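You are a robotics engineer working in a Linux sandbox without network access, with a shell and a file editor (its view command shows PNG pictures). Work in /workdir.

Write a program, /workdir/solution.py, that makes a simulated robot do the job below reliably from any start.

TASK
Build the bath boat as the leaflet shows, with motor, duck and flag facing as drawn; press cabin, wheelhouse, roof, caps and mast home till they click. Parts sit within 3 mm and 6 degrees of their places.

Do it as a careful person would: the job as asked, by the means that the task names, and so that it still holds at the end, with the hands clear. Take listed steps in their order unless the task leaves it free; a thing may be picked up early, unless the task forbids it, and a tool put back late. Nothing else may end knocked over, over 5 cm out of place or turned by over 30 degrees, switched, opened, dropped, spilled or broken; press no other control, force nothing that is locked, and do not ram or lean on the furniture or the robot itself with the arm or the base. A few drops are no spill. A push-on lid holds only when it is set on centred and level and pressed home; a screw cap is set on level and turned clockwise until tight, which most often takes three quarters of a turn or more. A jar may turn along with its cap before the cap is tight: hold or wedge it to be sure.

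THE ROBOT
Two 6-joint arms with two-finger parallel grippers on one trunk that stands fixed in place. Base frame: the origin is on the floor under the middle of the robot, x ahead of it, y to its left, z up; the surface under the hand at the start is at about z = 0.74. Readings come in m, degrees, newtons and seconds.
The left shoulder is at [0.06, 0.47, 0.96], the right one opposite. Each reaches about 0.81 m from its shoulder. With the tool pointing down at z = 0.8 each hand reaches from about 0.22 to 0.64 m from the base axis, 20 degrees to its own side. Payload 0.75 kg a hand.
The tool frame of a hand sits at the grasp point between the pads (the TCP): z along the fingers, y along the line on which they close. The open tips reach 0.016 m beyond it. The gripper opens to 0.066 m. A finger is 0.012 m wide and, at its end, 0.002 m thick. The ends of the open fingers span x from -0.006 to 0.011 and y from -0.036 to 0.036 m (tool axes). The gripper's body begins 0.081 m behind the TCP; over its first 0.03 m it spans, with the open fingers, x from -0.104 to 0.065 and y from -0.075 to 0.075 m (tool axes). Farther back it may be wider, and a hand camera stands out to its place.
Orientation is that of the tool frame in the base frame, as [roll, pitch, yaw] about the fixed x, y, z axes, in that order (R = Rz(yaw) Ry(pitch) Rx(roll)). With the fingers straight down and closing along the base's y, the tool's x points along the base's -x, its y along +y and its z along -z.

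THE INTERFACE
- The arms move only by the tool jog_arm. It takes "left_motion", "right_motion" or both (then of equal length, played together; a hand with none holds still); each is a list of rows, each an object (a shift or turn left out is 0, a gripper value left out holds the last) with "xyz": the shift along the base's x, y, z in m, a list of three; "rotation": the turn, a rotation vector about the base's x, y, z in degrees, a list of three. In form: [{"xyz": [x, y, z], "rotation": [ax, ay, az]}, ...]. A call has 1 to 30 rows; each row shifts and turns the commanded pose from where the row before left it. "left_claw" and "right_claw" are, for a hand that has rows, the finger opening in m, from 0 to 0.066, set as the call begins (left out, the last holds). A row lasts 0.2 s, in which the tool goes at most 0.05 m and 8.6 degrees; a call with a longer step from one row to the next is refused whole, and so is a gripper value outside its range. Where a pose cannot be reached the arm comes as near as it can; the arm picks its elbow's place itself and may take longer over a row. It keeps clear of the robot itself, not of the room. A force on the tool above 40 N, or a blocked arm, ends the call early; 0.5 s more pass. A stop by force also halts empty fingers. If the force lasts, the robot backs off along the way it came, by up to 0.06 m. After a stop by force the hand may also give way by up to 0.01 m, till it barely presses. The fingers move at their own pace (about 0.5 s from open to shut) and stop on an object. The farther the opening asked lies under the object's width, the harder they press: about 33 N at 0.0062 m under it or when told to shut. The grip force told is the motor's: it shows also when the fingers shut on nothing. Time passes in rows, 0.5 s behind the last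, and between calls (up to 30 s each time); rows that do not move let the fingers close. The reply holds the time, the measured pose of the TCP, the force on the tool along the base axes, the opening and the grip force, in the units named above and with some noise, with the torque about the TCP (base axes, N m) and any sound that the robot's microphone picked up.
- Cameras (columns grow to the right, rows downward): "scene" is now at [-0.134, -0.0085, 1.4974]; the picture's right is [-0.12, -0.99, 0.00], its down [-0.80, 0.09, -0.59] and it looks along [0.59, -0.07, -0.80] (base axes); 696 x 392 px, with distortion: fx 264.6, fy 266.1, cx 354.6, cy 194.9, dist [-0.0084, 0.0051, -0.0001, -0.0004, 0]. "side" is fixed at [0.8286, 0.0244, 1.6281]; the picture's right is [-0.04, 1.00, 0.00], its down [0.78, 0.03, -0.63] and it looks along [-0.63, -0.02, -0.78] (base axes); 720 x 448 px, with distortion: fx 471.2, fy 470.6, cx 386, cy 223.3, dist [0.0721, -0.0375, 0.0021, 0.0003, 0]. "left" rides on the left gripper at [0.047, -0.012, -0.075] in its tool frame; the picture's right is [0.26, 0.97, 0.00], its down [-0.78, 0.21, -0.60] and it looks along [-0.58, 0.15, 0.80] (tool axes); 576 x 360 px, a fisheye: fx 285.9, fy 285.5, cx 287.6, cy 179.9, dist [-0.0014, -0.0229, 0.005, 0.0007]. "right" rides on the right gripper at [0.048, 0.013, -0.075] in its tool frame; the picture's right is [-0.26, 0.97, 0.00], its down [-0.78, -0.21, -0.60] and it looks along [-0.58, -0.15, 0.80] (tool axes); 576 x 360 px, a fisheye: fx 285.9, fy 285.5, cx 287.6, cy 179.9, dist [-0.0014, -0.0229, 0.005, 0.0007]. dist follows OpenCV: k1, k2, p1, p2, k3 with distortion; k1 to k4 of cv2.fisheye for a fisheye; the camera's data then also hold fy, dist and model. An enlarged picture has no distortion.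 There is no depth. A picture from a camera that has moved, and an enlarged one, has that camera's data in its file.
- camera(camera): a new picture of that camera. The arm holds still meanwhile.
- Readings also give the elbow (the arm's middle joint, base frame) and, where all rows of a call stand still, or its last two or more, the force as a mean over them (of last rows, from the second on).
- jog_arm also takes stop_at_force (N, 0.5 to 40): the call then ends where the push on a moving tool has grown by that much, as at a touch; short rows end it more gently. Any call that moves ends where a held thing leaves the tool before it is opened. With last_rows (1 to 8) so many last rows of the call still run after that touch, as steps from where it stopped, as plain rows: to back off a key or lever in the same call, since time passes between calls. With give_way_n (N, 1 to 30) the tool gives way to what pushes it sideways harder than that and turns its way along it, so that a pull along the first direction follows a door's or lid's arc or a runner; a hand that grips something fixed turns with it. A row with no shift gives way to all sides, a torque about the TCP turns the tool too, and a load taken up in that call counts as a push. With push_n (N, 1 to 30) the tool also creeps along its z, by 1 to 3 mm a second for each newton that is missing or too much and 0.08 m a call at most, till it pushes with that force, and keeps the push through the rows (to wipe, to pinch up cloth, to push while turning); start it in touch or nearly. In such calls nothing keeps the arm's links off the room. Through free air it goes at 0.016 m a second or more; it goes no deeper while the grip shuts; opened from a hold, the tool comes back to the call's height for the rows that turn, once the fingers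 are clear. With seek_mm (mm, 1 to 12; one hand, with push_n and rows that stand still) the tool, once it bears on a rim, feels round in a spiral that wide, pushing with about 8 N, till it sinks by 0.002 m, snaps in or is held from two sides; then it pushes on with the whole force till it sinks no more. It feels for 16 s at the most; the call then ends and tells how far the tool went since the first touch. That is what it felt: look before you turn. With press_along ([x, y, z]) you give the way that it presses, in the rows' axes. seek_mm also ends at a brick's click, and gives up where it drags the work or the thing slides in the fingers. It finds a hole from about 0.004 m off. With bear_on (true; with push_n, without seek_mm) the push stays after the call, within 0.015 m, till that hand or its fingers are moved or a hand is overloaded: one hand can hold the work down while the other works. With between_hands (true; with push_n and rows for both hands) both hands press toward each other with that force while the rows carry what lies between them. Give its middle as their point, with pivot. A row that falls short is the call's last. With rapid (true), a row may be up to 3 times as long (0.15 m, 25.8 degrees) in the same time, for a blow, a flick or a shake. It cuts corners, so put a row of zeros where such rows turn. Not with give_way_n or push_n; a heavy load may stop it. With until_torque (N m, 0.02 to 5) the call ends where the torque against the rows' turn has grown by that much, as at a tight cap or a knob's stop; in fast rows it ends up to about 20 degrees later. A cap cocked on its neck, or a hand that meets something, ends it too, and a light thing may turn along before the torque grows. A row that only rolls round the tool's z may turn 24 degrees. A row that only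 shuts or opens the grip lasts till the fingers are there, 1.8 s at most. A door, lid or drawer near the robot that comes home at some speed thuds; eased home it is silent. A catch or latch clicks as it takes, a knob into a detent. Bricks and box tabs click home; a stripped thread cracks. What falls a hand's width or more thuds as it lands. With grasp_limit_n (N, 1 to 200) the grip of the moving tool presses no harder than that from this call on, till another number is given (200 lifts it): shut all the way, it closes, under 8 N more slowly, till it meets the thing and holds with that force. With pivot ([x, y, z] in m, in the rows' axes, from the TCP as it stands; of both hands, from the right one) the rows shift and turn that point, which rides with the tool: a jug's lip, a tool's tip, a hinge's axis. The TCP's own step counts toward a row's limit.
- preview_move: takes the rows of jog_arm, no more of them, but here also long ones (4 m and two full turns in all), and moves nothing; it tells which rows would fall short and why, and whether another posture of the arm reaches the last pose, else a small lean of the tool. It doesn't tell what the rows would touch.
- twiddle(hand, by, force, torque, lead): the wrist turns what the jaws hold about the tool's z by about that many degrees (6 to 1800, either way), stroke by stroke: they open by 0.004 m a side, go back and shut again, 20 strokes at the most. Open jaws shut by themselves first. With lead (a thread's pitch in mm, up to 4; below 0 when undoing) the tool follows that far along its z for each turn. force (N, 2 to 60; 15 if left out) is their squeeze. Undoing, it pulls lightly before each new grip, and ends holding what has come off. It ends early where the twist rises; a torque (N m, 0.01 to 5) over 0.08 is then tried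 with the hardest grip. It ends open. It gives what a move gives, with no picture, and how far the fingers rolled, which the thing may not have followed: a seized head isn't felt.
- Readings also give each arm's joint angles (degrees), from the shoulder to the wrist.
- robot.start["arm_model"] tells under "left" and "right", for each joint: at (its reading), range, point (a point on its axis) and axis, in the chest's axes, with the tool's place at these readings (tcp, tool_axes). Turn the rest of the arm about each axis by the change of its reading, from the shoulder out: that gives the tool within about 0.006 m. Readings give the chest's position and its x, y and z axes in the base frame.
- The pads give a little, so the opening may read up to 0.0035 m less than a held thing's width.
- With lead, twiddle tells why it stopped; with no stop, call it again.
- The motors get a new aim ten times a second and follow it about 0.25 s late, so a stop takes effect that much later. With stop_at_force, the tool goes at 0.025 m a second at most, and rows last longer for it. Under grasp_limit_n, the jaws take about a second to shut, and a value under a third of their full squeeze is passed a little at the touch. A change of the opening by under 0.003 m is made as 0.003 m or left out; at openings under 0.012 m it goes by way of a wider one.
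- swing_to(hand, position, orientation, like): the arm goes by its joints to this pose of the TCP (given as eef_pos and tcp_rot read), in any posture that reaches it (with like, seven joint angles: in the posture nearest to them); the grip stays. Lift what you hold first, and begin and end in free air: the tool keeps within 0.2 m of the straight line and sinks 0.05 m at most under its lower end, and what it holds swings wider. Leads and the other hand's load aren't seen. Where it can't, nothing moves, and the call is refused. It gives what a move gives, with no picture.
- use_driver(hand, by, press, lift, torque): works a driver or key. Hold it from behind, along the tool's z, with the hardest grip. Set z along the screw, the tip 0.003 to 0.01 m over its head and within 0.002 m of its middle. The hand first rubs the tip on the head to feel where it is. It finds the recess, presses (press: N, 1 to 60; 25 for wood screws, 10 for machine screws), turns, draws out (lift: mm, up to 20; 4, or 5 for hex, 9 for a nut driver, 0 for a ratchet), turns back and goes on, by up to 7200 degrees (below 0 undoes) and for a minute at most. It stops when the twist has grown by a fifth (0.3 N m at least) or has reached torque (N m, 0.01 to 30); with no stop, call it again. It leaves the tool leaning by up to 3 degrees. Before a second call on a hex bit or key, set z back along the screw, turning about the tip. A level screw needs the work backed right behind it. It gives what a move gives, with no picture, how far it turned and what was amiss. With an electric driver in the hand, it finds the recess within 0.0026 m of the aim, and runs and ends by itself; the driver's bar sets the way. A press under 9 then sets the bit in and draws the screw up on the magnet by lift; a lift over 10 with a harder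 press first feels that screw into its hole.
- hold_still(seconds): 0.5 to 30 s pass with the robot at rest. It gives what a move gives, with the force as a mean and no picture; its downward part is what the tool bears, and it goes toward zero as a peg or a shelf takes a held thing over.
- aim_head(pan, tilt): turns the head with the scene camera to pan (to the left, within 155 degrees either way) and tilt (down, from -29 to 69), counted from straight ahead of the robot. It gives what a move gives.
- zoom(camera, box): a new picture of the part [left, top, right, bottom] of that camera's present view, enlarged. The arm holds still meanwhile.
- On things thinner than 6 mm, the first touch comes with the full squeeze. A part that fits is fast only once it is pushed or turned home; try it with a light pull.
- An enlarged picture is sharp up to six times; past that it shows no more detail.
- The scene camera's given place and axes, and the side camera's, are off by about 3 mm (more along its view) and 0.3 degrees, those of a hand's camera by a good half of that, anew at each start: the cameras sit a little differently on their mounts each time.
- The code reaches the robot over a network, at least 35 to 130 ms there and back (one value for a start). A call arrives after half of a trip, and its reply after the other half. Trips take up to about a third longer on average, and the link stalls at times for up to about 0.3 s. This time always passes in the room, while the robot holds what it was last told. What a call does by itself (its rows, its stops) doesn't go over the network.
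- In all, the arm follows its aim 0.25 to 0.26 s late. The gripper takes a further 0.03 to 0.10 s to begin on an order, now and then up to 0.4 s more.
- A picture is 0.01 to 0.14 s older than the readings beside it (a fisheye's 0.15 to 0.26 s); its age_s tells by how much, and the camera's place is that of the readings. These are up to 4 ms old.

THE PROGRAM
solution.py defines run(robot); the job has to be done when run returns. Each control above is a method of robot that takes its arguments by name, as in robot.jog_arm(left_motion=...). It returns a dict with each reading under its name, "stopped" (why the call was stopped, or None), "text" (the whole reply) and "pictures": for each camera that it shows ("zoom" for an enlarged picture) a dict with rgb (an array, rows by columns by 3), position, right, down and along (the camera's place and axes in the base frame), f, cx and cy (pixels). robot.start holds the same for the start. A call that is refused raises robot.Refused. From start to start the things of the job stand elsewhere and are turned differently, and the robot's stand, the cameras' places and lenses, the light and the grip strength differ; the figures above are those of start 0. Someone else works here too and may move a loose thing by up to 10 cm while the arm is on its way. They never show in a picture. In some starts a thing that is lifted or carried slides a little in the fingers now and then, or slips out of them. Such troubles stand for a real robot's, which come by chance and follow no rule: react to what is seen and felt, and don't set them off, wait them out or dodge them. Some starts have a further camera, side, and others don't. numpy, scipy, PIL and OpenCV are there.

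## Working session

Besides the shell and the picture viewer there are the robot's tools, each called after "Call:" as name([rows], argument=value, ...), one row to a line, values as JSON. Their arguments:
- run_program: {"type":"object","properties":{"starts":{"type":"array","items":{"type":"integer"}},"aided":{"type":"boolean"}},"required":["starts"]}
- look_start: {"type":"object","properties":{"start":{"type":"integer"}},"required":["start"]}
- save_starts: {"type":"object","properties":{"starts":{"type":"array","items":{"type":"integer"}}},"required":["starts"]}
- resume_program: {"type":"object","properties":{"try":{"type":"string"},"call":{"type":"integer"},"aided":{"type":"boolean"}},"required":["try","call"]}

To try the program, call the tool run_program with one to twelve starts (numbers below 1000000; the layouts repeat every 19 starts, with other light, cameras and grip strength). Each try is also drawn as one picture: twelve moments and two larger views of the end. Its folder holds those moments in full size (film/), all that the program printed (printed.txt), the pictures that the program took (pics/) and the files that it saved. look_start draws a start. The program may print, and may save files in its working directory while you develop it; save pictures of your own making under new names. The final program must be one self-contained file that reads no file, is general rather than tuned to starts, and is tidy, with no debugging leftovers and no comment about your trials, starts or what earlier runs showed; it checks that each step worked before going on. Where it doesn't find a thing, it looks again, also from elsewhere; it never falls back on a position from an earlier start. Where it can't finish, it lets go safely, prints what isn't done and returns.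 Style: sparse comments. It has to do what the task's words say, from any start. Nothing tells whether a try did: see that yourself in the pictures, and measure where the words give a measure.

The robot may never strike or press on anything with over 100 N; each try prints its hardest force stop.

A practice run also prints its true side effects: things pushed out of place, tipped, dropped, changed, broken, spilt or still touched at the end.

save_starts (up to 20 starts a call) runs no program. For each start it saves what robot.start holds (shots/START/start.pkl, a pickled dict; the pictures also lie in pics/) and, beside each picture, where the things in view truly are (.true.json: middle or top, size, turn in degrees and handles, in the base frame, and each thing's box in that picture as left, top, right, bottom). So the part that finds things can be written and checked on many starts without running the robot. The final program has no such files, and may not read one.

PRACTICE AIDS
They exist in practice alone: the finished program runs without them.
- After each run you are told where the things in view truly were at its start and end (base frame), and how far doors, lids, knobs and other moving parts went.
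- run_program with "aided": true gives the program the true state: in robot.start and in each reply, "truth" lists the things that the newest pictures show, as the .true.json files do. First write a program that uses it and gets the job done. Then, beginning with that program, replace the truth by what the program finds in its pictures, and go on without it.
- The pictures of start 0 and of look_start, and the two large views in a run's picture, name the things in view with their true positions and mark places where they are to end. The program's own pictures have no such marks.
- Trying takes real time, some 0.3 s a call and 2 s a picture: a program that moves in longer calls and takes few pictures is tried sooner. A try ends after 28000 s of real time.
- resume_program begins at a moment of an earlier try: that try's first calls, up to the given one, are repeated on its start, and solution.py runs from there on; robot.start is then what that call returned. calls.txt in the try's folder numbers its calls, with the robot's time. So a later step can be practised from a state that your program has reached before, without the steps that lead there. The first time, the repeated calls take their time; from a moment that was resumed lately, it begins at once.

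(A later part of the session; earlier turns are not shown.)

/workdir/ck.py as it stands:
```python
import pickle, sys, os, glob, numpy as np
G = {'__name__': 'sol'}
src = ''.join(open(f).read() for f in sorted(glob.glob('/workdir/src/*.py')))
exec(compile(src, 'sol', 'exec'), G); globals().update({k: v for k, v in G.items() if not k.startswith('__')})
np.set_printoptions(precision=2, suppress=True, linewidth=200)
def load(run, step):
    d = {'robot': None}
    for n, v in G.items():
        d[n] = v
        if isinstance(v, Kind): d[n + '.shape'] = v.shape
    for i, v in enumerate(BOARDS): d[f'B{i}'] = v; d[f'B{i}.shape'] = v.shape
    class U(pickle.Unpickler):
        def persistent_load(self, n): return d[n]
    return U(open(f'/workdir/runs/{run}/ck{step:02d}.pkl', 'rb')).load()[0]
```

View /workdir/runs/039_start100/film.png

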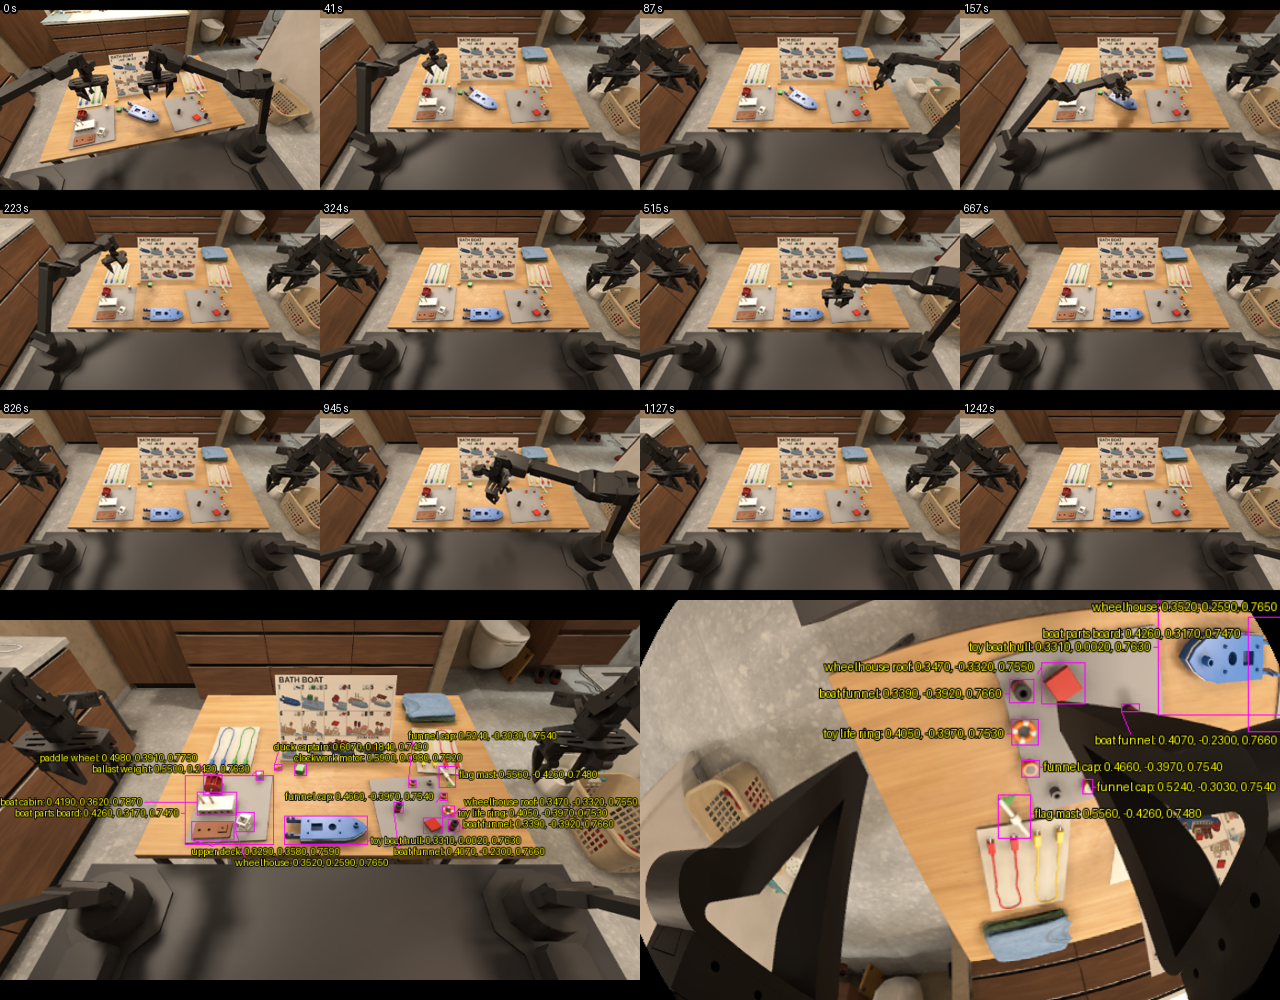

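```bash
cd /workdir && cat src/m_plan.py src/k_kin.py
```

```text
# ---------------------------------------------------------------- planning

PINCH = 3.8 * MM
EXTRA_MOVE = 2.5


@functools.lru_cache(None)
def surface(shape, spacing):
    """Points all over a shape, about so many mm apart."""
    points = []
    for a, b, c, d in shape.points[shape.quads]:
        u, v = (np.linspace(0, 1, int(max(norm(p), norm(q)) / (spacing * MM)) + 2)[:, None]
                for p, q in ((b - a, c - d), (d - a, c - b)))
        points.append(((a + u * (b - a)) + v[:, None] * ((d + u * (c - d)) - (a + u * (b - a)))).reshape(-1, 3))
    points = np.vstack(points)
    return points[np.unique(np.round(points / (0.8 * spacing * MM)), axis=0, return_index=True)[1]]


def finger_points(spacing, z0, z1):
    P = surface(FINGERS[1], spacing)
    P = P[(P[:, 2] > z0 * MM) & (P[:, 2] < z1 * MM)]
    return np.vstack([P, P * [1, -1, 1]]), np.repeat([EY, -EY], len(P), 0)


def placed(T, P, shifts=0):
    """Points of the tool's frame for many tool poses."""
    return (P + shifts) @ T[:, :3, :3].transpose(0, 2, 1) + T[:, None, :3, 3]


TIPS, SHANKS = finger_points(3, -6, 17), finger_points(7, -82, -6)


def housing_points(side):
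    return np.vstack([surface(shape, 16) for shape in (*HOUSING, LENS[side])])


class Relief:
    """The height of everything that stands on the table, on a millimetre grid. care scales all margins."""
    CORNER = np.array([0.0, -0.8])

    def __init__(self, bodies):
        self.care, self.maps = 1.0, {0: np.full((1600, 850), TABLE, np.float32)}
        quads = np.vstack([apply(T, s.points)[s.quads[s.normals @ T[2, :3] > -0.05]] for s, T in bodies])
        corners = np.round((quads[..., :2] - self.CORNER) / MM * 16).astype(np.int32)
        tops = quads[..., 2].max(1)
        for i in np.argsort(tops):
            cv2.fillConvexPoly(self.maps[0], corners[i], tops[i], shift=4)

    def grown(self, mm):
        if mm not in self.maps:
            side = 2 * int(0.7 * mm) + 1
            disc = cv2.getStructuringElement(cv2.MORPH_CROSS, (2 * mm + 2 - side,) * 2)
            self.maps[mm] = cv2.dilate(cv2.dilate(self.maps[0], np.ones((side, side))), disc)
        return self.maps[mm]

    def cells(self, P):
        x, y = ((P[..., k] - self.CORNER[k]) / MM + 0.5 for k in (0, 1))
        return y.astype(int).clip(0, 1599) * 850 + x.astype(int).clip(0, 849)

    def clearance(self, P, *margins):
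        """How high each set of points stays over the relief when that is grown sideways by each margin."""
        cells = self.cells(P)
        return [(P[..., 2] - self.grown(int(mm * self.care)).take(cells)).min(-1) for mm in margins]

    def flat_round(self):
        """For each cell, how far level ground reaches on all sides."""
        height = self.maps[0]
        flat = (self.grown(1) - height < 0.002) & (height < BOARD_TOP + 0.002)
        return cv2.distanceTransform(flat.astype(np.uint8), cv2.DIST_L2, 3) * MM


class Grasps:
    """All the ways to pinch a kind of part in which the hand stays clear of it: tool poses in the part's frame."""

    def __init__(self, kind):
        rows = []
        for grip, flip, a, depth in itertools.product(kind.grips, (1, -1), range(0, 360, 10), (12.5, 9.5)):
            y = flip * grip.axis
            z = rot(grip.axis * a * DEG) @ (-EZ if abs(y[2]) < 0.5 else -unit(grip.point))
            R = np.c_[np.cross(y, z), y, z]
            beak_hidden = (1 - R[0, 0]) / 2 * (kind is DUCK)
            rows.append((pose(grip.point - R @ [PINCH, 0, depth * MM], R), grip.width, grip.builds,
                         grip.cost + 0.25 * (depth > 11) + 1.5 * beak_hidden, depth * MM))
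        T, width, builds, cost, depth = (np.array(column) for column in zip(*rows))
        play = np.minimum(0.005, (0.066 - width) / 2)
        ok = np.array([self.clear(kind, *row) for row in zip(T, width, play)])
        self.T, self.width, self.builds, self.cost, self.depth, self.play = (
            column[ok] for column in (T, width, builds, cost, depth, play))

    def with_one_more(self, like, T):
        more = copy.copy(self)
        for name, column in vars(self).items():
            setattr(more, name, np.concatenate([column, [T if name == "T" else column[like]]]))
        return more

    @staticmethod
    def clear(kind, T, width, play):
        x, y, z = apply(inv(T), surface(kind.shape, 2.5)).T / MM
        near = (z < 17) & (np.abs(y) > width / MM / 2 + 0.4)
        x0, x1, inner, outer = (np.interp(z[near], FINGER[:, 0], FINGER[:, k]) for k in range(1, 5))
        out = np.abs(y[near]) - width / MM / 2
        touches = (x[near] > x0 - 1) & (x[near] < x1 + 1) & (out > inner + 0.4 + 1.6 * (kind is HULL))
        return z.min() > -60 and not np.any(touches & (out < outer + play / MM + 1))


grasps_of = functools.lru_cache(None)(Grasps)


def beyond(value, start, scale):
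    return np.maximum((value - start) / scale, 0) ** 2


def posture_cost(tool, T):
    q, kin = tool.joints_for(T), tool.kin
    bend = q[:, 2] - kin.crook + min(0, tool.offsets[2])
    pitch = q[:, 4] + min(0, tool.offsets[4])
    ok = np.all((q > kin.low + 7 * DEG) & (q < kin.high - 7 * DEG), 1) & (np.abs(q[:, 0]) < 120 * DEG)
    ok &= (bend > 22 * DEG) & (pitch > 15 * DEG) & (np.abs(q[:, 3]) < 150 * DEG)
    cost = (0.8 * beyond(bend, 45 * DEG, -23 * DEG) + 0.6 * beyond(pitch, 35 * DEG, -15 * DEG)
            + 0.3 * beyond(np.abs(q[:, 3]), 0, 90 * DEG) + 0.2 * beyond(np.abs(q[:, 5]), 90 * DEG, 90 * DEG))
    return np.where(ok, cost, np.inf)


def room_cost(relief, side, T, width, play):
    """Infinite where the hand would touch something, else the more the tighter it is."""
    wide = (width / 2 + play)[:, None, None]
    tips = np.concatenate([placed(T, TIPS[0], TIPS[1] * w) for w in (wide, width[:, None, None] / 2)], 1)
    tips = relief.clearance(tips, 2, 4, 9)
    shanks = relief.clearance(placed(T, SHANKS[0], SHANKS[1] * wide), 4, 7, 13)
    housing = relief.clearance(placed(T, housing_points(side)), 10, 15, 24)
    tight = [(a < least) | (b < 2 * least) | (c < over) for a, b, c, least, over in
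             zip(tips, shanks, housing, (0.0008, 0.001, 0.002), (0.005, 0.009, 0.016))]
    return np.where(tight[0], np.inf, 1.5 * tight[1] + 0.3 * tight[2])


def grasp_costs(arm, grasps, poses, relief, lift=0.03, seated=False, wanted=True):
    """What it costs an arm to hold a part at each of these poses with each grasp."""
    poses = np.array(poses)
    lean = np.arccos(-(poses[:, 2, :3] @ grasps.T[:, :3, 2].T).clip(-1, 1))
    slope = np.arcsin(np.abs(poses[:, 2, :3] @ grasps.T[:, :3, 1].T).clip(0, 1))
    i, j = np.nonzero((lean < 62 * DEG) & (slope < 28 * DEG) & wanted & (grasps.builds | (not seated)))
    T = poses[i] @ grasps.T[j]
    cost = np.maximum(posture_cost(arm.tool, T), posture_cost(arm.tool, pose(lift * EZ) @ T))
    cost += (5 if seated else 1) * beyond(lean[i, j], 0, 45 * DEG) + beyond(slope[i, j], 0, 20 * DEG) + grasps.cost[j]
    open_ones = np.flatnonzero(np.isfinite(cost))
    for k in np.array_split(open_ones, len(open_ones) // 300 + 1):
        cost[k] += room_cost(relief, arm.side, T[k], grasps.width[j[k]], grasps.play[j[k]])
    table = np.full(lean.shape, np.inf)
    table[i, j] = cost
    return table


class Move:
    def __init__(self, arm, grasps, index, goal, final, cost):
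        self.arm, self.index, self.goal, self.final, self.cost = arm, index, goal, final, cost
        self.grasp, self.width = grasps.T[index], grasps.width[index]
        self.opening = self.width + 2 * grasps.play[index]
        self.pinch = np.array([PINCH, 0, grasps.depth[index]])


def plan(arms, kind, start, goals, relief, stops=(), entry=0.0, seated=False, goal_costs=0.0, hold=None, shunned=()):
    """The first move on the cheapest way from the start to one of the goals, maybe by way of stops, or None.

    hold: the move whose grasp is already made. shunned: moves that went wrong."""
    grasps = grasps_of(kind)
    if hold:
        actual = inv(hold.arm.held.local)
        slid = gap(actual, grasps.T[hold.index])[:3]
        grasps = grasps.with_one_more(hold.index, shifted(actual, unit(slid) * min(norm(slid), 0.003)))
    n = len(grasps.T)

    def costs(poses, wanted=True, **more):
        wanted = np.broadcast_to(wanted, n * len(arms)).reshape(-1, n)
        return np.hstack([grasp_costs(arm, grasps, poses, relief, wanted=w, **more) for arm, w in zip(arms, wanted)])

    if hold:
        first = np.where(np.arange(n * len(arms)) == n * arms.index(hold.arm) + n - 1, 0, np.inf)
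    else:
        first = costs([start])[0]
    if np.isinf(first).all():
        return None
    alike = np.zeros((len(arms), n))
    for move in shunned:
        alike[arms.index(move.arm)] += 1.5 * ((grasps.T[:, :3, :3] * move.grasp[:3, :3]).sum((1, 2)) > 2.6)
    last = costs(goals, True if len(stops) else np.isfinite(first), lift=entry + 0.02, seated=seated)
    tables, places = [last + np.reshape(goal_costs, (-1, 1)) + alike.ravel()], [goals]
    if len(stops):
        between = costs(stops)
        for _ in range(2):
            tables.append(between + (between + tables[-1].min(0)).min(1)[:, None] + EXTRA_MOVE)
            places.append(stops)
    totals = [table + first + (0 if hold else alike.ravel()) for table in tables]
    k = int(np.argmin([total.min() for total in totals]))
    i, j = np.unravel_index(totals[k].argmin(), totals[k].shape)
    if np.isinf(totals[k][i, j]):
        return None
    move = Move(arms[j // n], grasps, j % n, places[k][i], k == 0, totals[k][i, j])
    move.index = hold.index if hold else move.index
    return move


def levelled(kind, down):
    """The nearest direction that points down when a part lies flat."""
    ways = [EZ, -EZ] + ([unit(down * [1, 1, 0])] if kind.rolls else [EX, -EX, EY, -EY])
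    return max(ways, key=lambda way: way @ down)


def resting(shape, down, yaw, spot):
    R = rz(yaw) @ align(down, -EZ)
    return pose([*(spot - R @ shape.middle)[:2], spot[2] - (shape.convex @ R[2]).min()], R)


def free_spots(arms, relief, inside, radius, count=4):
    """Level, open places on the table for setting a part down, some for each arm."""
    P = np.dstack(np.meshgrid(np.arange(0.24, 0.6, 0.01), np.arange(-0.6, 0.6, 0.01), [0.0])).reshape(-1, 3)
    P = P[inside(P)]
    cells = relief.cells(P)
    P[:, 2] = relief.maps[0].take(cells)
    low = relief.maps[0] < BOARD_TOP + 0.003
    room = cv2.distanceTransform(low.astype(np.uint8), cv2.DIST_L2, 3).take(cells) * MM
    level_enough = relief.flat_round().take(cells) > radius + 0.008
    spots = []
    for arm in arms:
        reach = np.linalg.norm((P - arm.kin.shoulder)[:, :2], axis=1)
        cost = beyond(room - radius, 0.07, -0.035) + beyond(reach, 0.42, 0.08) + beyond(reach, 0.34, -0.08)
        cost[~level_enough | (reach > 0.62)] = np.inf
        for _ in range(count):
            if np.isfinite(cost).any():
                spots.append(P[cost.argmin()])
                cost[np.linalg.norm(P - spots[-1], axis=1) < 0.06] = np.inf
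    return spots


def on_hull(seat):
    mate = next((s for s in STEPS if s.kind is seat.mate), None)
    return on_hull(mate) @ seat.local if mate else seat.local


def footprints(poses):
    """Points just over the table under the hull, for many poses of it."""
    P = surface(HULL.shape, 8)
    return placed(poses, P[P[:, 2] < 0.014] * [1, 1, 0] + 0.004 * EZ)


def slides(hull, relief):
    """Poses nearer to the arms that the hull can be slid to in a straight line, and how much nearer each is."""
    feet = footprints(hull[None])[0]
    feet = feet[relief.clearance(feet[:, None], 4)[0] > 0]
    ways = np.array([np.arange(0.01, 0.15, 0.01)[:, None] * rz(a * DEG)[:, 0] for a in range(0, 360, 15)])
    ways = ways[np.minimum.accumulate(relief.clearance(feet + ways[:, :, None], 4)[0], axis=1) > 0]
    home = np.array([0.37, 0, TABLE]) - hull[:3, 3]
    gains = norm(home) - np.linalg.norm(home - ways, axis=1)
    return [shifted(hull, way) for way in ways[gains > 0.03]], gains[gains > 0.03]


def berths(arms, hull, parts, relief, inside):
    """Poses of the hull on the bare table, with what it costs to build there, best first."""
    grid = itertools.product(np.arange(0.27, 0.46, 0.015), np.arange(-0.12, 0.121, 0.015), range(0, 360, 15))
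    poses = np.array([hull] + [pose([x, y, TABLE], rz(a * DEG)) for x, y, a in grid])
    near, fair, wide, within = np.hstack([[*relief.clearance(outline, 8, 20, 35), inside(outline).all(1)]
                                          for outline in map(footprints, np.array_split(poses, 20))]) > 0
    cost = np.where(near & within, 1.5 * ~fair + 0.7 * ~wide, np.inf)
    cost[0] = min(cost[0], 2.2)
    for seat in STEPS:
        part = next(T for kind, T in parts if kind is seat.kind)
        shoulder = min((arm.kin.shoulder for arm in arms), key=lambda p: norm(p - part[:3, 3]))
        wrist = (poses @ on_hull(seat))[:, :3, 3] + (seat.entry + 0.03 + arms[0].kin.hand) * EZ
        cost += beyond(np.linalg.norm(wrist - shoulder, axis=1), 0.545, 0.04) + beyond(wrist[:, 0], 0.29, -0.05)
    cost[1:] += EXTRA_MOVE
    best = np.argsort(cost)[:60]
    best = best[np.isfinite(cost[best])]
    return poses[best], cost[best], best == 0


# ---------------------------------------------------------------- the arms' geometry

class Kinematics:
    """Closed-form model of one arm: waist, shoulder, elbow and a three-axis wrist."""

    def __init__(self, model, chest):
        used = [0, 1, 3, 4, 5, 6]
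        points = np.array(model["point"])[used]
        self.shoulder = points[1] + np.round(chest, 3)
        side = float(np.sign(model["axis"][0][2]))
        self.signs = np.array([side, 1, 1, side, 1, side])
        limits = np.radians(np.array(model["range"])[used]) * self.signs[:, None]
        self.low, self.high = limits.min(1), limits.max(1)
        upper = points[2] - points[1]
        self.upper = norm(upper)
        out = rz(side * model["at"][0] * DEG) @ EX
        self.crook = math.atan2(upper @ out, upper[2]) - model["at"][1] * DEG
        self.fore = norm(points[4] - points[2])
        self.hand = norm(np.array(model["tcp"]) - points[4])

    def chain(self, q):
        R0 = rz(q[0])
        R2 = R0 @ ry(q[1] + q[2])
        R3 = R2 @ rz(q[3])
        R = R3 @ ry(q[4]) @ rz(q[5])
        elbow = self.shoulder + self.upper * (R0 @ ry(q[1] + self.crook))[:, 2]
        wrist = elbow + self.fore * R2[:, 2]
        axes = np.array([EZ, R0[:, 1], R0[:, 1], R2[:, 2], R3[:, 1], R[:, 2]])
        points = np.array([self.shoulder, self.shoulder, elbow, wrist, wrist, wrist])
        return pose(wrist + self.hand * R[:, 2], R), axes, points

    def forward(self, q):
        return self.chain(q)[0]

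    def jacobian(self, q):
        T, axes, points = self.chain(q)
        return np.vstack([np.cross(axes, T[:3, 3] - points).T, axes.T])

    def solve(self, T):
        """Joint angles for any number of tool poses; out of reach, the elbow is straight."""
        x, y, z = np.moveaxis(T[..., :3, 3] - self.hand * T[..., :3, 2] - self.shoulder, -1, 0)
        c = np.clip((x * x + y * y + z * z - self.upper ** 2 - self.fore ** 2) / (2 * self.upper * self.fore), -1, 1)
        waist, bend = np.arctan2(y, x), np.arccos(c)
        lean = np.arctan2(np.hypot(x, y), z) - np.arctan2(self.fore * np.sin(bend), self.upper + self.fore * c)
        cw, sw, cp, sp = np.cos(waist), np.sin(waist), np.cos(lean + bend), np.sin(lean + bend)
        forearm = np.stack([cw * cp, sw * cp, -sp, -sw, cw, 0 * c, cw * sp, sw * sp, cp], -1)
        W = forearm.reshape(*c.shape, 3, 3) @ T[..., :3, :3]
        return np.stack([waist, lean - self.crook, bend + self.crook, np.arctan2(W[..., 1, 2], W[..., 0, 2]),
                         np.arccos(W[..., 2, 2].clip(-1, 1)), np.arctan2(W[..., 2, 1], -W[..., 2, 0])], -1)

    def nearest(self, T, near):
        return near + wrap(self.solve(T) - near)
```

```bash
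cd /workdir && cat src/c_parts.py; cat mc.py; tail -30 mc.log
```

```text
# ---------------------------------------------------------------- the kit

def hull_shape():
    half = [(-80, -42), (55.4, -42), (85.5, -35), (110.5, -19)]
    outline = np.array(half + [(125.4, 0)] + [(x, -y) for x, y in half[::-1]])
    pockets = [rect(-47.1, -13.1, -13, 13), circle(12, 18.2)]
    s = Shape().loft([level(outline, 0), level(outline, 30)], BLUE)
    s.cover(outline, 30, BLUE, pockets).cover(outline, 0, BLUE, up=False)
    for pocket in pockets:
        s.loft([level(pocket, 30), level(pocket, 14)], BLUE).cover(pocket, 14, BLUE)
    for x, y in itertools.product((-56.9, 40.9), (-21.7, 21.7)):
        s.prism([(square(2.95, x, y), 30), (square(2.95, x, y), 34.2), (square(1.5, x, y), 37.3)], BLUE)
    s.lathe([(7.8, 30), (7.8, 46.3), (4.4, 46.3), (4.4, 30), (0, 30)], BLUE, pose([90.4, 0, 0]))
    for y in ((-32.1, -26.2), (26.2, 32.1)):
        s.box(-125.7, -80, *y, 12.8, 31.1, BLUE)
        for foot, tip in (((-125.7, -116.2), (-125.7, -119)), ((-108.9, -99.5), (-106.1, -99.5))):
            s.prism([(rect(*foot, *y), 31.1), (rect(*foot, *y), 40.1), (rect(*tip, *y), 45.3)], BLUE)
    rail = outline + 0.55 * unit(outline - np.c_[np.minimum(outline[:, 0], 70), np.zeros(9)])
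    rail[[0, -1], 0] += 1.5
    for a, b in zip(rail, rail[1:]):
        s.lathe([(1.2, 0), (1.2, norm(b - a))], WHITE, pose([*a, 22.3], align(EZ, np.r_[b - a, 0])), n=12)
    return s


def motor_shape():
    body = rect(-16, 16, -12, 12)
    gear = circle(1, n=24) * np.where(np.arange(24) % 2, 7.1, 5.8)[:, None] - [7, 0]
    s = Shape().prism([(rect(-14.5, 14.5, -10.5, 10.5), 0), (body, 3), (body, 30)], GREEN)
    return s.loft([level(gear, 30), level(gear, 32.3), level(0 * gear - [7, 0], 32.3)], WHITE)


def ballast_shape():
    return Shape().lathe([(0, 0), (9.5, 0), (11, 1.5), (11, 28.8), (9.5, 30.3), (0, 30.3)], STEEL)


def wheel_shape():
    s = Shape().lathe([(5.5, -19), (5.5, 19)], RED, n=16)
    for T in (None, pose(R=rx(math.pi))):
        s.lathe([(0, 19.1), (27, 19.1), (27, 22), (0, 22)], RED, T, n=40)
        s.lathe([(3, 22), (3, 34.5), (2.4, 35), (0, 35)], STEEL, T, n=16)
    for k in range(8):
        s.box(4, 26, -1, 1, -19.1, 19.1, RED, pose(R=rz(k * 45 * DEG)))
    return s


def cabin_shape():
    outer, inner = rect(-55, 55, -28, 28), rect(-52.3, 52.3, -25.3, 25.3)
    s = Shape().loft([level(inner, 23), level(inner, 0), level(outer, 0), level(outer, 26)], WHITE)
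    s.cover(outer, 26, WHITE).cover(inner, 23, WHITE, up=False)
    for x in (-40, -10):
        s.lathe([(3.9, 26), (3.9, 78), (2.8, 79.2), (0, 79.2)], WHITE, pose([x, 0, 0]), n=20)
    for x, side in itertools.product(range(-40, 41, 20), (1, -1)):
        s.lathe([(5, 0), (0, 0)], NAVY, pose([x, side * 28.2, 13], rx(-side * 90 * DEG)), n=16)
    return s


def deck_shape():
    corners = np.repeat([[52, 23], [-52, 23], [-52, -23], [52, -23]], 5, 0)
    a = (np.arange(20) // 5 + np.arange(20) % 5 / 4) * 90 * DEG
    outline = corners + 6 * np.c_[np.cos(a), np.sin(a)]
    holes = [circle(4.5, x, n=20) for x in (-40, -10)]
    s = Shape().loft([level(outline, 0), level(outline, 8)], BROWN, smooth=True)
    s.cover(outline, 8, BROWN, holes).cover(outline, 0, BROWN, holes, up=False)
    for hole in holes:
        s.loft([level(hole, 8), level(hole, 0)], BROWN)
    s.prism([(square(13.8, 34), 8), (square(13.8, 34), 11.9), (square(12.4, 34), 13.9)], BROWN)
    return s.lathe([(3, 13.9), (3, 20.8), (1.7, 22), (0, 22)], BROWN, pose([34, 0, 0]), n=16)


def duck_shape():
    s = Shape().lathe([(0, 9), (3.4, 9), (3.4, 1), (4.4, 0), (8.4, 0), (8.4, 1)], YELLOW, n=24)
    s.lathe([(8.4, 1), (8.4, 8.5), (8, 12), (5.6, 14.6), (4, 15)], YELLOW, smooth=True, n=24)
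    s.lathe([(4, 14.5), (6.8, 16.5), (7.3, 19), (6.8, 21.6), (4.2, 24.8)], YELLOW, smooth=True, n=24)
    s.lathe([(0, 24.8), (5.4, 24.8), (5.4, 27.1), (0, 27.1)], WHITE, n=24)
    for y in (-3.6, 3.6):
        s.lathe([(0, -1), (0.8, -0.5), (0.8, 0.5), (0, 1)], BLACK, pose([5.85, y, 21.2]), smooth=True, n=8)
    return s.box(5, 10.8, -2.8, 2.8, 17.2, 19.3, ORANGE)


def wheelhouse_shape():
    s = Shape()
    for low, high in ((0, 16), (36.2, 42)):
        s.loft([level(square(a), z) for a, z in ((14.25, low), (17, low), (17, high), (14.25, high), (14.25, low))], WHITE)
    for k in range(4):
        s.box(13.1, 17, 13.1, 17, 16, 36.2, WHITE, pose(R=rz(k * 90 * DEG)))
    return s


def roof_shape():
    s = Shape().prism([(square(20), 6.4), (square(20), 13.8), (square(18.8), 15)], RED)
    return s.prism([(square(12.5), 0), (square(14), 2), (square(14), 6.4)], RED)


def funnel_shape():
    profile = [(5.2, 0), (11, 0), (11, 12.85), (11, 23.15), (11, 36), (5.2, 36), (4.4, 35), (4.4, 1), (5.2, 0)]
    return Shape().lathe(profile, lambda k, _: RED if k == 2 else BLACK)


def cap_shape():
    profile = [(0, 9.5), (4.2, 9.5), (4.2, 1), (5.2, 0), (12, 0), (12, 12.4), (11.6, 12.9), (7.9, 12.9), (0, 12.9)]
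    return Shape().lathe(profile, lambda k, _: BLACK if k == 7 else ORANGE)


def ring_shape():
    profile = [(13.67 + 5.07 * math.cos(a), 5.05 + 5.07 * math.sin(a)) for a in np.arange(17) * 22.5 * DEG]
    return Shape().lathe(profile, lambda _, i: WHITE if i % 9 < 3 else ORANGE, smooth=True, n=36)


def mast_shape():
    flag = np.array([[-3.6, 70.4], [-3.6, 90], [-28.1, 80]])
    s = Shape().lathe([(0, 0), (2.6, 0), (3.9, 1.2), (3.9, 38), (8.5, 38), (8.5, 52), (3.9, 52),
                       (3.9, 91.4), (3.3, 92), (0, 92)], WHITE, n=20)
    return s.prism([(flag, -0.85), (flag, 0.85)], GREEN, pose(R=rx(90 * DEG)))


def board_shape(rails):
    s = Shape().box(-135, 135, -125, 125, 0, 8, GREY)
    if rails:
        return s.box(50, 100, 88, 92, 8, 14, GREY).box(50, 100, 48, 52, 8, 14, GREY)
    return s.lathe([(8.5, 8), (8.5, 24), (4.5, 24), (4.5, 8)], GREY, pose([93, -86, 0]), n=16)


def tray_shape():
    s = Shape().box(-130, 130, -84, 84, 0, 8, WHITE)
    for y in (-63, -21, 21, 63):
        s.box(-103, -72, y - 7, y + 7, 8, 20, ANY)
    return s


def leaflet_shape():
    return Shape().prism([(rect(0, 3, -210, 210), z) for z in range(0, 298, 27)], WHITE, pose([0, 0, 1.5], ry(30 * DEG)))


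def stand_shape():
    s = Shape().box(-240, 178, -605, 605, 600, 835, HAND)
    for y in (-470, 470):
        s.lathe([(110, 835), (110, 882), (88, 882), (88, 910), (65, 910), (65, 970), (0, 970)], HAND, pose([60, y, 0]), n=16)
    return s


# A finger's sections: z, then from and to along the tool's x, and outward from its pad.
FINGER = np.array([(-81, -12, 30, 6, 27), (-70, -17, 30.5, 6, 30), (-61, -22, 32, 6, 32), (-56, -24, 33.5, 6, 32),
                   (-51, -23, 30, 6, 31), (-46, -22, 23.5, 6, 28), (-41, -21.2, 20.2, 5.5, 27),
                   (-25, -15.6, 17.0, 3.96, 19.86), (16, -1.2, 8.85, 0, 1.55)])


def finger_shape(side):
    s = Shape().prism([(rect(a, b, *sorted((side * c, side * d))), z) for z, a, b, c, d in FINGER], HAND)
    s.box(-22, 5, *sorted((side * 6, side * 28)), -81, -56, HAND).done()
    s.edges = s.edges[s.points[s.edges[:, :2], 2].min(1) > -0.026]
    s.creased = np.zeros(len(s.edges), bool)
    return s


def slab(profile, y0, y1):
    """A block of the hand, from its outline in the tool's x and z."""
    outline = np.array(profile, float)
    outline = outline[ConvexHull(outline).vertices]
    return Shape().prism([(outline, -y1), (outline, -y0)], HAND, pose(R=rx(90 * DEG))).done()


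FINGERS = {side: finger_shape(side) for side in (1, -1)}
HOUSING = [slab([(-27, -81), (40, -81), (46, -108), (-32, -108)], -77, 77),
           slab([(-36, -108), (24, -108), (30, -210), (-30, -210)], -30, 30),
           slab([(-102, -97), (-112, -121), (-72, -143), (-33, -136), (-33, -120)], -24, 24)]
LENS = {side: slab([(57, -68), (67, -84), (48, -100), (38, -84)], -13 * side - 14, -13 * side + 14) for side in (1, -1)}
BACKDROP = Shape().box(0, 1200, -1000, 1000, 690, 700, WOOD).done()
UNSEEN = Shape().box(178, 800, -800, 800, 700, 860, ANY).done()
STAND = stand_shape().done()


def tipped(lean, side=0):
    """The direction, in a part's own axes, that points down when it lies so."""
    return rz(side * DEG) @ np.array([math.sin(lean * DEG), 0, -math.cos(lean * DEG)])


def about(point, R):
    return pose(np.multiply(point, MM), R) @ pose(np.multiply(point, -MM))


class Grip:
    """Where the fingertips pinch a part, along which line, and how wide it is there."""

    def __init__(self, point, axis, width, builds=True, cost=0.0):
        self.point, self.axis, self.width = np.multiply(point, MM), np.array(axis, float), width * MM
        self.builds, self.cost = builds, cost


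def all_round(z, width, **more):
    return [Grip([0, 0, z], rz(a * DEG) @ EY, width, **more) for a in range(0, 180, 15)]


def both_ways(z, along_x, along_y, **more):
    return [Grip([0, 0, z], EX, along_x, **more), Grip([0, 0, z], EY, along_y, **more)]


class Kind:
    """rests: how it can lie, best way first. folds: turns about z in which it looks the same, and in which it fits.

    twins: turns after which it looks nearly the same."""

    def __init__(self, name, shape, paint, grips=(), rests=((0, 0),), folds=(1, 1), flips=False, twins=()):
        self.name, self.shape, self.paint, self.grips = name, shape.done(), paint, grips
        self.rests = [tipped(*rest) for rest in rests]
        self.folds, self.twins, self.rolls = folds[0], twins, len(grips) >= 12
        self.fits = [pose(R=rz(2 * math.pi * k / folds[1])) for k in range(folds[1])]
        if flips:
            self.fits += [S @ about(self.shape.middle / MM, rx(math.pi)) for S in self.fits]


def spins(*degrees):
    return [pose(R=rz(a * DEG)) for a in degrees]


SIDES = [(90, a) for a in range(0, 360, 90)]
HULL = Kind("hull", hull_shape(), BLUE,
            [Grip([-2.4, 0, 24], EX, 21.4)] + [Grip([18.2, y, 24], EY, 32, cost=0.5) for y in (-26, 26)])
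TOWED_HULL = Kind("hull", hull_shape(), BLUE,
                  [Grip([90.4, 0, 41], rz(a * DEG) @ EY, 15.6) for a in range(0, 180, 15)]
                  + [Grip([x, y, 26], EY, 5.9, cost=0.5) for x in (-90, -104, -120) for y in (-29.15, 29.15)])
MOTOR = Kind("motor", motor_shape(), GREEN, both_ways(21.5, 32, 24) + both_ways(16, 32, 24, builds=False),
             [(0, 0), *SIDES, (180, 0)],
             twins=[about([0, 0, 15], ry(a * 90 * DEG) @ rz(b * math.pi)) for a in range(4) for b in (0, 1)][1:])
BALLAST = Kind("ballast", ballast_shape(), STEEL,
               all_round(21.5, 22) + all_round(8.5, 22) + all_round(15, 22, builds=False),
               [(0, 0), (90, 0)], (24, 24), True)
WHEEL = Kind("paddle wheel", wheel_shape(), RED,
             [Grip(rz(a * DEG) @ [19.5, 0, 0], EZ, 44) for a in range(0, 360, 15)]
             + all_round(29, 6, builds=False) + all_round(-29, 6, builds=False),
             [(90, 0), (90, 22), (26, 0), (26, 22)], (8, 24), True, spins(15, 30))
CABIN = Kind("cabin", cabin_shape(), WHITE,
             [Grip([0, 0, 14], EY, 56)] + [Grip([-25, 0, z], EX, 37.8, builds=False) for z in (40, 52)],
             [(0, 0), (90, 90), (90, 270)], twins=spins(180) + [about([0, 0, 13], turn(math.pi)) for turn in (rx, ry)])
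DECK = Kind("deck", deck_shape(), BROWN, [Grip([x, 0, 5], EY, 58, cost=abs(x) / 20) for x in (0, -20, 20)]
            + [Grip([34, 0, 19.3], rz(a * DEG) @ EX, 6, builds=False) for a in (0, -25, 25)],
            twins=spins(180))
DUCK = Kind("duck", duck_shape(), YELLOW, all_round(6, 16.6) + all_round(9, 16.6, builds=False),
            [(0, 0)] + [(97, a) for a in range(60, 301, 60)])
DUCK_TURNS = spins(*range(0, 360, 5))
WHEELHOUSE = Kind("wheelhouse", wheelhouse_shape(), WHITE, both_ways(10, 34, 34), [(0, 0), (90, 0), (180, 0)], (4, 4),
                  twins=[about([0, 0, 21], rx(math.pi))])
ROOF = Kind("roof", roof_shape(), RED, both_ways(10.5, 40, 40), [(0, 0), (90, 0), (180, 0)], (4, 4))
FUNNEL = Kind("funnel", funnel_shape(), BLACK, all_round(22, 22) + all_round(14, 22), [(0, 0), (90, 0)], (24, 24), True)
CAP = Kind("cap", cap_shape(), ORANGE, all_round(6, 24) + all_round(9, 24, cost=0.3),
           [(0, 0), (90, 0), (180, 0)], (24, 24), twins=[about([0, 0, 6.45], rx(math.pi))])
RING = Kind("life ring", ring_shape(), ORANGE, all_round(5, 36.4) + all_round(6.3, 36.4, cost=1.0),
            [(0, 0)], (4, 24), True, spins(30, 60))
MAST = Kind("mast", mast_shape(), WHITE,
            all_round(45, 17) + [grip for z in (27, 61) for grip in all_round(z, 7.8, builds=False, cost=1.0)],
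            [(90, a) for a in (80, 110, 250, 280)], twins=spins(*range(40, 360, 40)))
BOARDS = [Kind("board", board_shape(rails), GREY) for rails in (True, False)]
TRAY = Kind("cable tray", tray_shape(), WHITE)
LEAFLET = Kind("leaflet", leaflet_shape(), WHITE)


class Seat:
    """Where a part belongs on its mate, and whether it clicks.

    Heights above that: entry, where it first touches; caught, where it is surely in; clear, where it has room.
    play: how far it can slide there across the boat."""

    def __init__(self, kind, mate, place, entry, clicks=False, R=None, clear=0, bite=2.8, play=0):
        self.kind, self.mate, self.local, self.clicks = kind, mate, pose(np.multiply(place, MM), R), clicks
        self.entry, self.caught, self.clear, self.play = np.multiply([entry, entry - bite, max(entry, clear), play], MM)


WHEEL_SEAT = Seat(WHEEL, HULL, (-112.5, 0, 34.1), 14, R=rx(90 * DEG), clear=38, play=4.2)
DUCK_SEAT = Seat(DUCK, DECK, (34, 0, 14), 8)
STEPS = [Seat(MOTOR, HULL, (-30.1, 0, 14), 16), Seat(BALLAST, HULL, (18.2, 0, 14), 16), WHEEL_SEAT,
         Seat(CABIN, HULL, (-8, 0, 30), 7.5, True, clear=16, bite=4.3),
         Seat(DECK, CABIN, (0, 0, 26), 53), DUCK_SEAT,
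         Seat(WHEELHOUSE, DECK, (34, 0, 8), 6, True, clear=24), Seat(ROOF, WHEELHOUSE, (0, 0, 35.6), 6.4, True),
         Seat(FUNNEL, CABIN, (-40, 0, 34), 45), Seat(FUNNEL, CABIN, (-10, 0, 34), 45),
         Seat(CAP, CABIN, (-40, 0, 70), 9.2, True), Seat(CAP, CABIN, (-10, 0, 70), 9.2, True),
         Seat(RING, HULL, (90.4, 0, 30), 16), Seat(MAST, HULL, (90.4, 0, 30), 16, True)]
from ck import *
from scipy.spatial import cKDTree
import time
rng=np.random.default_rng(1); out=[]
def fix(b):
    b.uneasy=False
    for t in b.things: t.doubted=False
    for a in b.arms: a.landed=False
    b.hold=None; b.shunned=[]
    for a in b.arms: a.held=None
    return b
if __name__=='__main__':
  for rep in range(2):
    for s in range(19,31):
        run=f'019_start{s}'
        for step in range(14):
            if not os.path.exists(f'runs/{run}/ck{step:02d}.pkl'): continue
            b=fix(load(run,step)); seat=STEPS[step]
            if not all(t.built for t in b.things if t.kind is seat.mate and t is not b.hull) or not all(t.known for t in b.things): continue
            part=[t for t in b.things if t.kind is seat.kind and not t.built][0]
            if part.parent or part.kind is MAST: continue
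            T0=part.T; z0=ground(apply(T0,part.shape.convex),b.fixtures)
            tree=cKDTree(np.vstack([apply(o.T,surface(o.shape,3))[:,:2] for o in b.things if o is not part]+[P[P[:,2]>BOARD_TOP+.002,:2] for P in (apply(T,surface(sh,3)) for sh,T in b.fixtures[1:])]))
            for k in range(50):
                a=rng.random()*6.283; d=rng.uniform(.06,.1)*np.array([np.cos(a),np.sin(a),0]); T=shifted(T0,d); P=apply(T,surface(part.shape,3))
                gapp=min(tree.query(P[:,:2])[0].min(),P[:,0].min()-.178)
                if gapp>.012 and (ground(apply(T,part.shape.convex),b.fixtures)==z0).all(): break
            else: continue
            part.local=T; t0=time.time(); m=b.next_move(part,seat)
            print(run,step,part.name,np.round(part.middle,3),round(gapp*1000),m and round(m.cost,1),round(time.time()-t0),flush=True)
            out.append((run,step,b.things.index(part),T,m and m.cost)); pickle.dump(out,open('mc.pkl','wb'))
019_start25 6 wheelhouse [0.35 0.32 0.77] 80 6.8 3
019_start26 0 motor [0.34 0.14 0.75] 28 7.9 7
019_start26 1 ballast [0.36 0.25 0.76] 13 0.8 2
019_start26 4 deck [0.29 0.34 0.76] 36 1.3 0
019_start26 5 duck [0.34 0.27 0.76] 22 1.1 0
019_start27 0 motor [0.45 0.22 0.75] 19 5.4 6
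019_start27 2 paddle wheel [0.36 0.49 0.77] 31 0.7 2
019_start27 4 deck [0.36 0.4  0.76] 19 1.3 0
019_start27 5 duck [0.47 0.29 0.76] 112 1.1 0
019_start28 0 motor [0.56 0.16 0.75] 46 9.8 7
019_start28 1 ballast [0.41 0.2  0.76] 16 0.8 2
019_start28 2 paddle wheel [0.47 0.19 0.78] 47 0.5 2
019_start28 3 cabin [0.39 0.18 0.79] 31 0.0 0
019_start28 4 deck [0.34 0.25 0.76] 43 1.2 0
019_start28 5 duck [0.33 0.4  0.75] 99 9.5 8
019_start29 0 motor [0.43 0.35 0.76] 17 0.8 0
019_start29 1 ballast [0.51 0.55 0.76] 76 4.4 13
019_start29 2 paddle wheel [0.45 0.32 0.78] 21 0.3 1
019_start29 4 deck [0.41 0.36 0.76] 22 1.1 0
019_start29 5 duck [0.44 0.34 0.76] 31 0.9 0
019_start29 6 wheelhouse [0.32 0.31 0.77] 125 6.3 1
019_start29 8 funnel [ 0.35 -0.39  0.77] 40 1.7 0
019_start29 10 cap [ 0.53 -0.19  0.75] 56 3.0 0
019_start29 11 cap [ 0.45 -0.25  0.75] 19 2.1 0
019_start30 0 motor [0.4  0.14 0.76] 14 0.8 0
019_start30 1 ballast [0.47 0.15 0.76] 40 1.1 0
019_start30 3 cabin [0.39 0.18 0.79] 24 0.1 0
019_start30 4 deck [0.36 0.24 0.76] 36 1.4 0
019_start30 5 duck [0.38 0.17 0.76] 81 1.6 0
019_start30 6 wheelhouse [0.54 0.12 0.76] 35 None 0
```

```bash
cd /workdir && wc -l mc.log; grep None mc.log; ls -d runs/03[0-8]* | tr '\n' ' '; for d in runs/03[0-8]*; do [ -f $d/ck00.pkl ] && echo -n "$(basename $d):$(ls $d/ck*.pkl | wc -l) "; done; cat moved.py | head -30; cat mc2.py 2>/dev/null | head; cat why2.py why3.py
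```

```text
153 mc.log
019_start19 12 life ring [ 0.31 -0.46  0.75] 50 None 1
019_start22 0 motor [0.51 0.53 0.74] 48 None 0
019_start24 0 motor [0.57 0.12 0.75] 35 None 0
019_start24 5 duck [0.69 0.22 0.75] 22 None 0
019_start26 0 motor [0.21 0.13 0.75] 14 None 0
019_start30 6 wheelhouse [0.52 0.12 0.76] 51 None 0
019_start19 12 life ring [ 0.31 -0.47  0.75] 51 None 0
019_start22 0 motor [0.45 0.57 0.74] 57 None 0
019_start30 6 wheelhouse [0.54 0.12 0.76] 35 None 0
runs/030_start48 runs/030_start53 runs/030_start54 runs/031_start20 runs/031_start22 runs/031_start48 runs/032_start55 runs/032_start56 runs/032_start57 runs/032_start58 runs/032_start59 runs/032_start60 runs/032_start61 runs/032_start62 runs/032_start63 runs/032_start64 runs/032_start65 runs/032_start66 runs/033_start44 runs/033_start45 runs/033_start46 runs/033_start47 runs/033_start48 runs/033_start49 runs/033_start50 runs/033_start54 runs/033_start58 runs/033_start60 runs/033_start61 runs/033_start64 runs/034_start67 runs/034_start68 runs/034_start69 runs/034_start70 runs/034_start71 runs/034_start72 runs/034_start73 runs/034_start74 runs/034_start75 runs/034_start76 runs/034_start77 runs/034_start78 runs/035_start70 runs/035_start71 runs/035_start73 runs/035_start74 runs/036_start79 runs/036_start80 runs/036_start81 runs/036_start82 runs/036_start83 runs/036_start84 runs/036_start85 runs/036_start86 runs/036_start87 runs/036_start88 runs/036_start89 runs/036_start90 runs/037_start72 runs/037_start78 runs/037_start82 runs/037_start83 runs/037_start85 runs/037_start90 runs/038_start72 runs/038_start78 runs/038_start82 runs/038_start83 runs/038_start85 runs/038_start90 030_start48:14 030_start53:14 030_start54:14 031_start20:2 031_start22:2 031_start48:2 034_start67:14 034_start68:14 034_start69:14 034_start70:14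 034_start71:14 034_start72:14 034_start73:4 034_start74:14 034_start75:14 034_start76:14 034_start77:14 034_start78:14 035_start70:8 035_start71:8 035_start73:8 035_start74:8 037_start72:1 037_start78:1 037_start82:1 037_start83:1 037_start85:1 037_start90:1 038_start72:14 038_start78:14 038_start82:14 038_start83:14 038_start85:14 038_start90:14 import pickle,glob,sys,numpy as np
for run in sorted(glob.glob(f'runs/{sys.argv[1]}_start*')):
    last={};heldsince={}
    for f in sorted(glob.glob(run+'/look*.pkl')):
        d=pickle.load(open(f,'rb'))
        if d['held'] is not None: heldsince[d['things'][d['held']][0]]=d['call']
        names=[u['name'] for u in d['truth'] or []]
        for u in d['truth'] or []:
            n=u['name']
            if n in('boat funnel','funnel cap'): continue
            c=np.array(u['centre'])
            if n in last:
                c0,call0,yaw0=last[n]
                was=any(k.split()[-1] in n and v>=call0-12 for k,v in heldsince.items())
                if np.linalg.norm(c-c0)>.025 and abs(c[2]-c0[2])<.003 and not was: print(run[-7:],n,call0,d['call'],np.round(c0,3),np.round((c-c0)*1000),round(u['yaw']-yaw0))
            last[n]=(c,d['call'],u['yaw'])
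from ck import *
import cv2
from PIL import Image
def why(b,part,tag):
    kind=part.kind;R=b.relief(part);T0=part.T
    Gs=grasps_of(kind);T=T0@Gs.T;ok=(T[:,2,2]<-np.cos(62*DEG))&(np.abs(T[:,2,1])<np.sin(28*DEG))
    T,w,pl=T[ok],Gs.width[ok],Gs.play[ok]
    wide=(w/2+pl)[:,None,None]
    a=R.clearance(np.concatenate([placed(T,TIPS[0],TIPS[1]*x) for x in(wide,w[:,None,None]/2)],1),2)[0]>.0008
    s=R.clearance(placed(T,SHANKS[0],SHANKS[1]*wide),4)[0]>.001
    c=R.clearance(placed(T,housing_points(1)),10)[0]>.002
    p=[np.isfinite(posture_cost(arm.tool,T)) for arm in b.arms]
    txt=f'n{len(T)} t{a.sum()} s{s.sum()} h{c.sum()} all{(a&s&c).sum()} ik{[int(x.sum()) for x in p]} {[int((x&a&s&c).sum()) for x in p]}'
    print(tag,np.round(part.middle,3),'z axis',T0[:3,2],txt)
    H=b.relief().maps[0];m=part.middle;x,y=((m[:2]-R.CORNER)/MM).astype(int)
    im=cv2.applyColorMap(np.clip((np.pad(H,200,mode='edge')[y+50:y+350,x+50:x+350]-TABLE)*3000,0,255).astype(np.uint8),cv2.COLORMAP_TURBO)[...,::-1]
    im=cv2.resize(np.ascontiguousarray(im.transpose(1,0,2)[::-1,::-1]),(400,400))
    cv2.putText(im,tag,(3,15),0,0.5,(255,255,255),1)
    return im
if __name__=='__main__':
    ims=[]
    for run,step,kind in(('019_start22',0,MOTOR),('019_start26',1,MOTOR),('019_start19',12,RING),('019_start23',13,MAST)):
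        b=load(run,step);part=[t for t in b.things if t.kind is kind][0]
        ims.append(why(b,part,run+' '+kind.name))
    Image.fromarray(np.vstack([np.hstack(ims[:2]),np.hstack(ims[2:])])).save('/tmp/why.png')
from why2 import *
from mc import fix
ims=[]
for run,step,i,T,c in pickle.load(open('mc.pkl','rb')):
    if c is None:
        b=fix(load(run,step));part=b.things[i];part.local=T
        ims.append(why(b,part,run[-7:]+' '+part.name))
        print('    now',(lambda m:m and m.cost)(b.next_move(part,STEPS[step])),'hull',b.hull.middle,round(heading(b.hull.T)/DEG))
Image.fromarray(np.vstack([np.hstack(ims[k:k+3]) for k in(0,3,6)])).resize((900,900)).save('/tmp/why.png')
```

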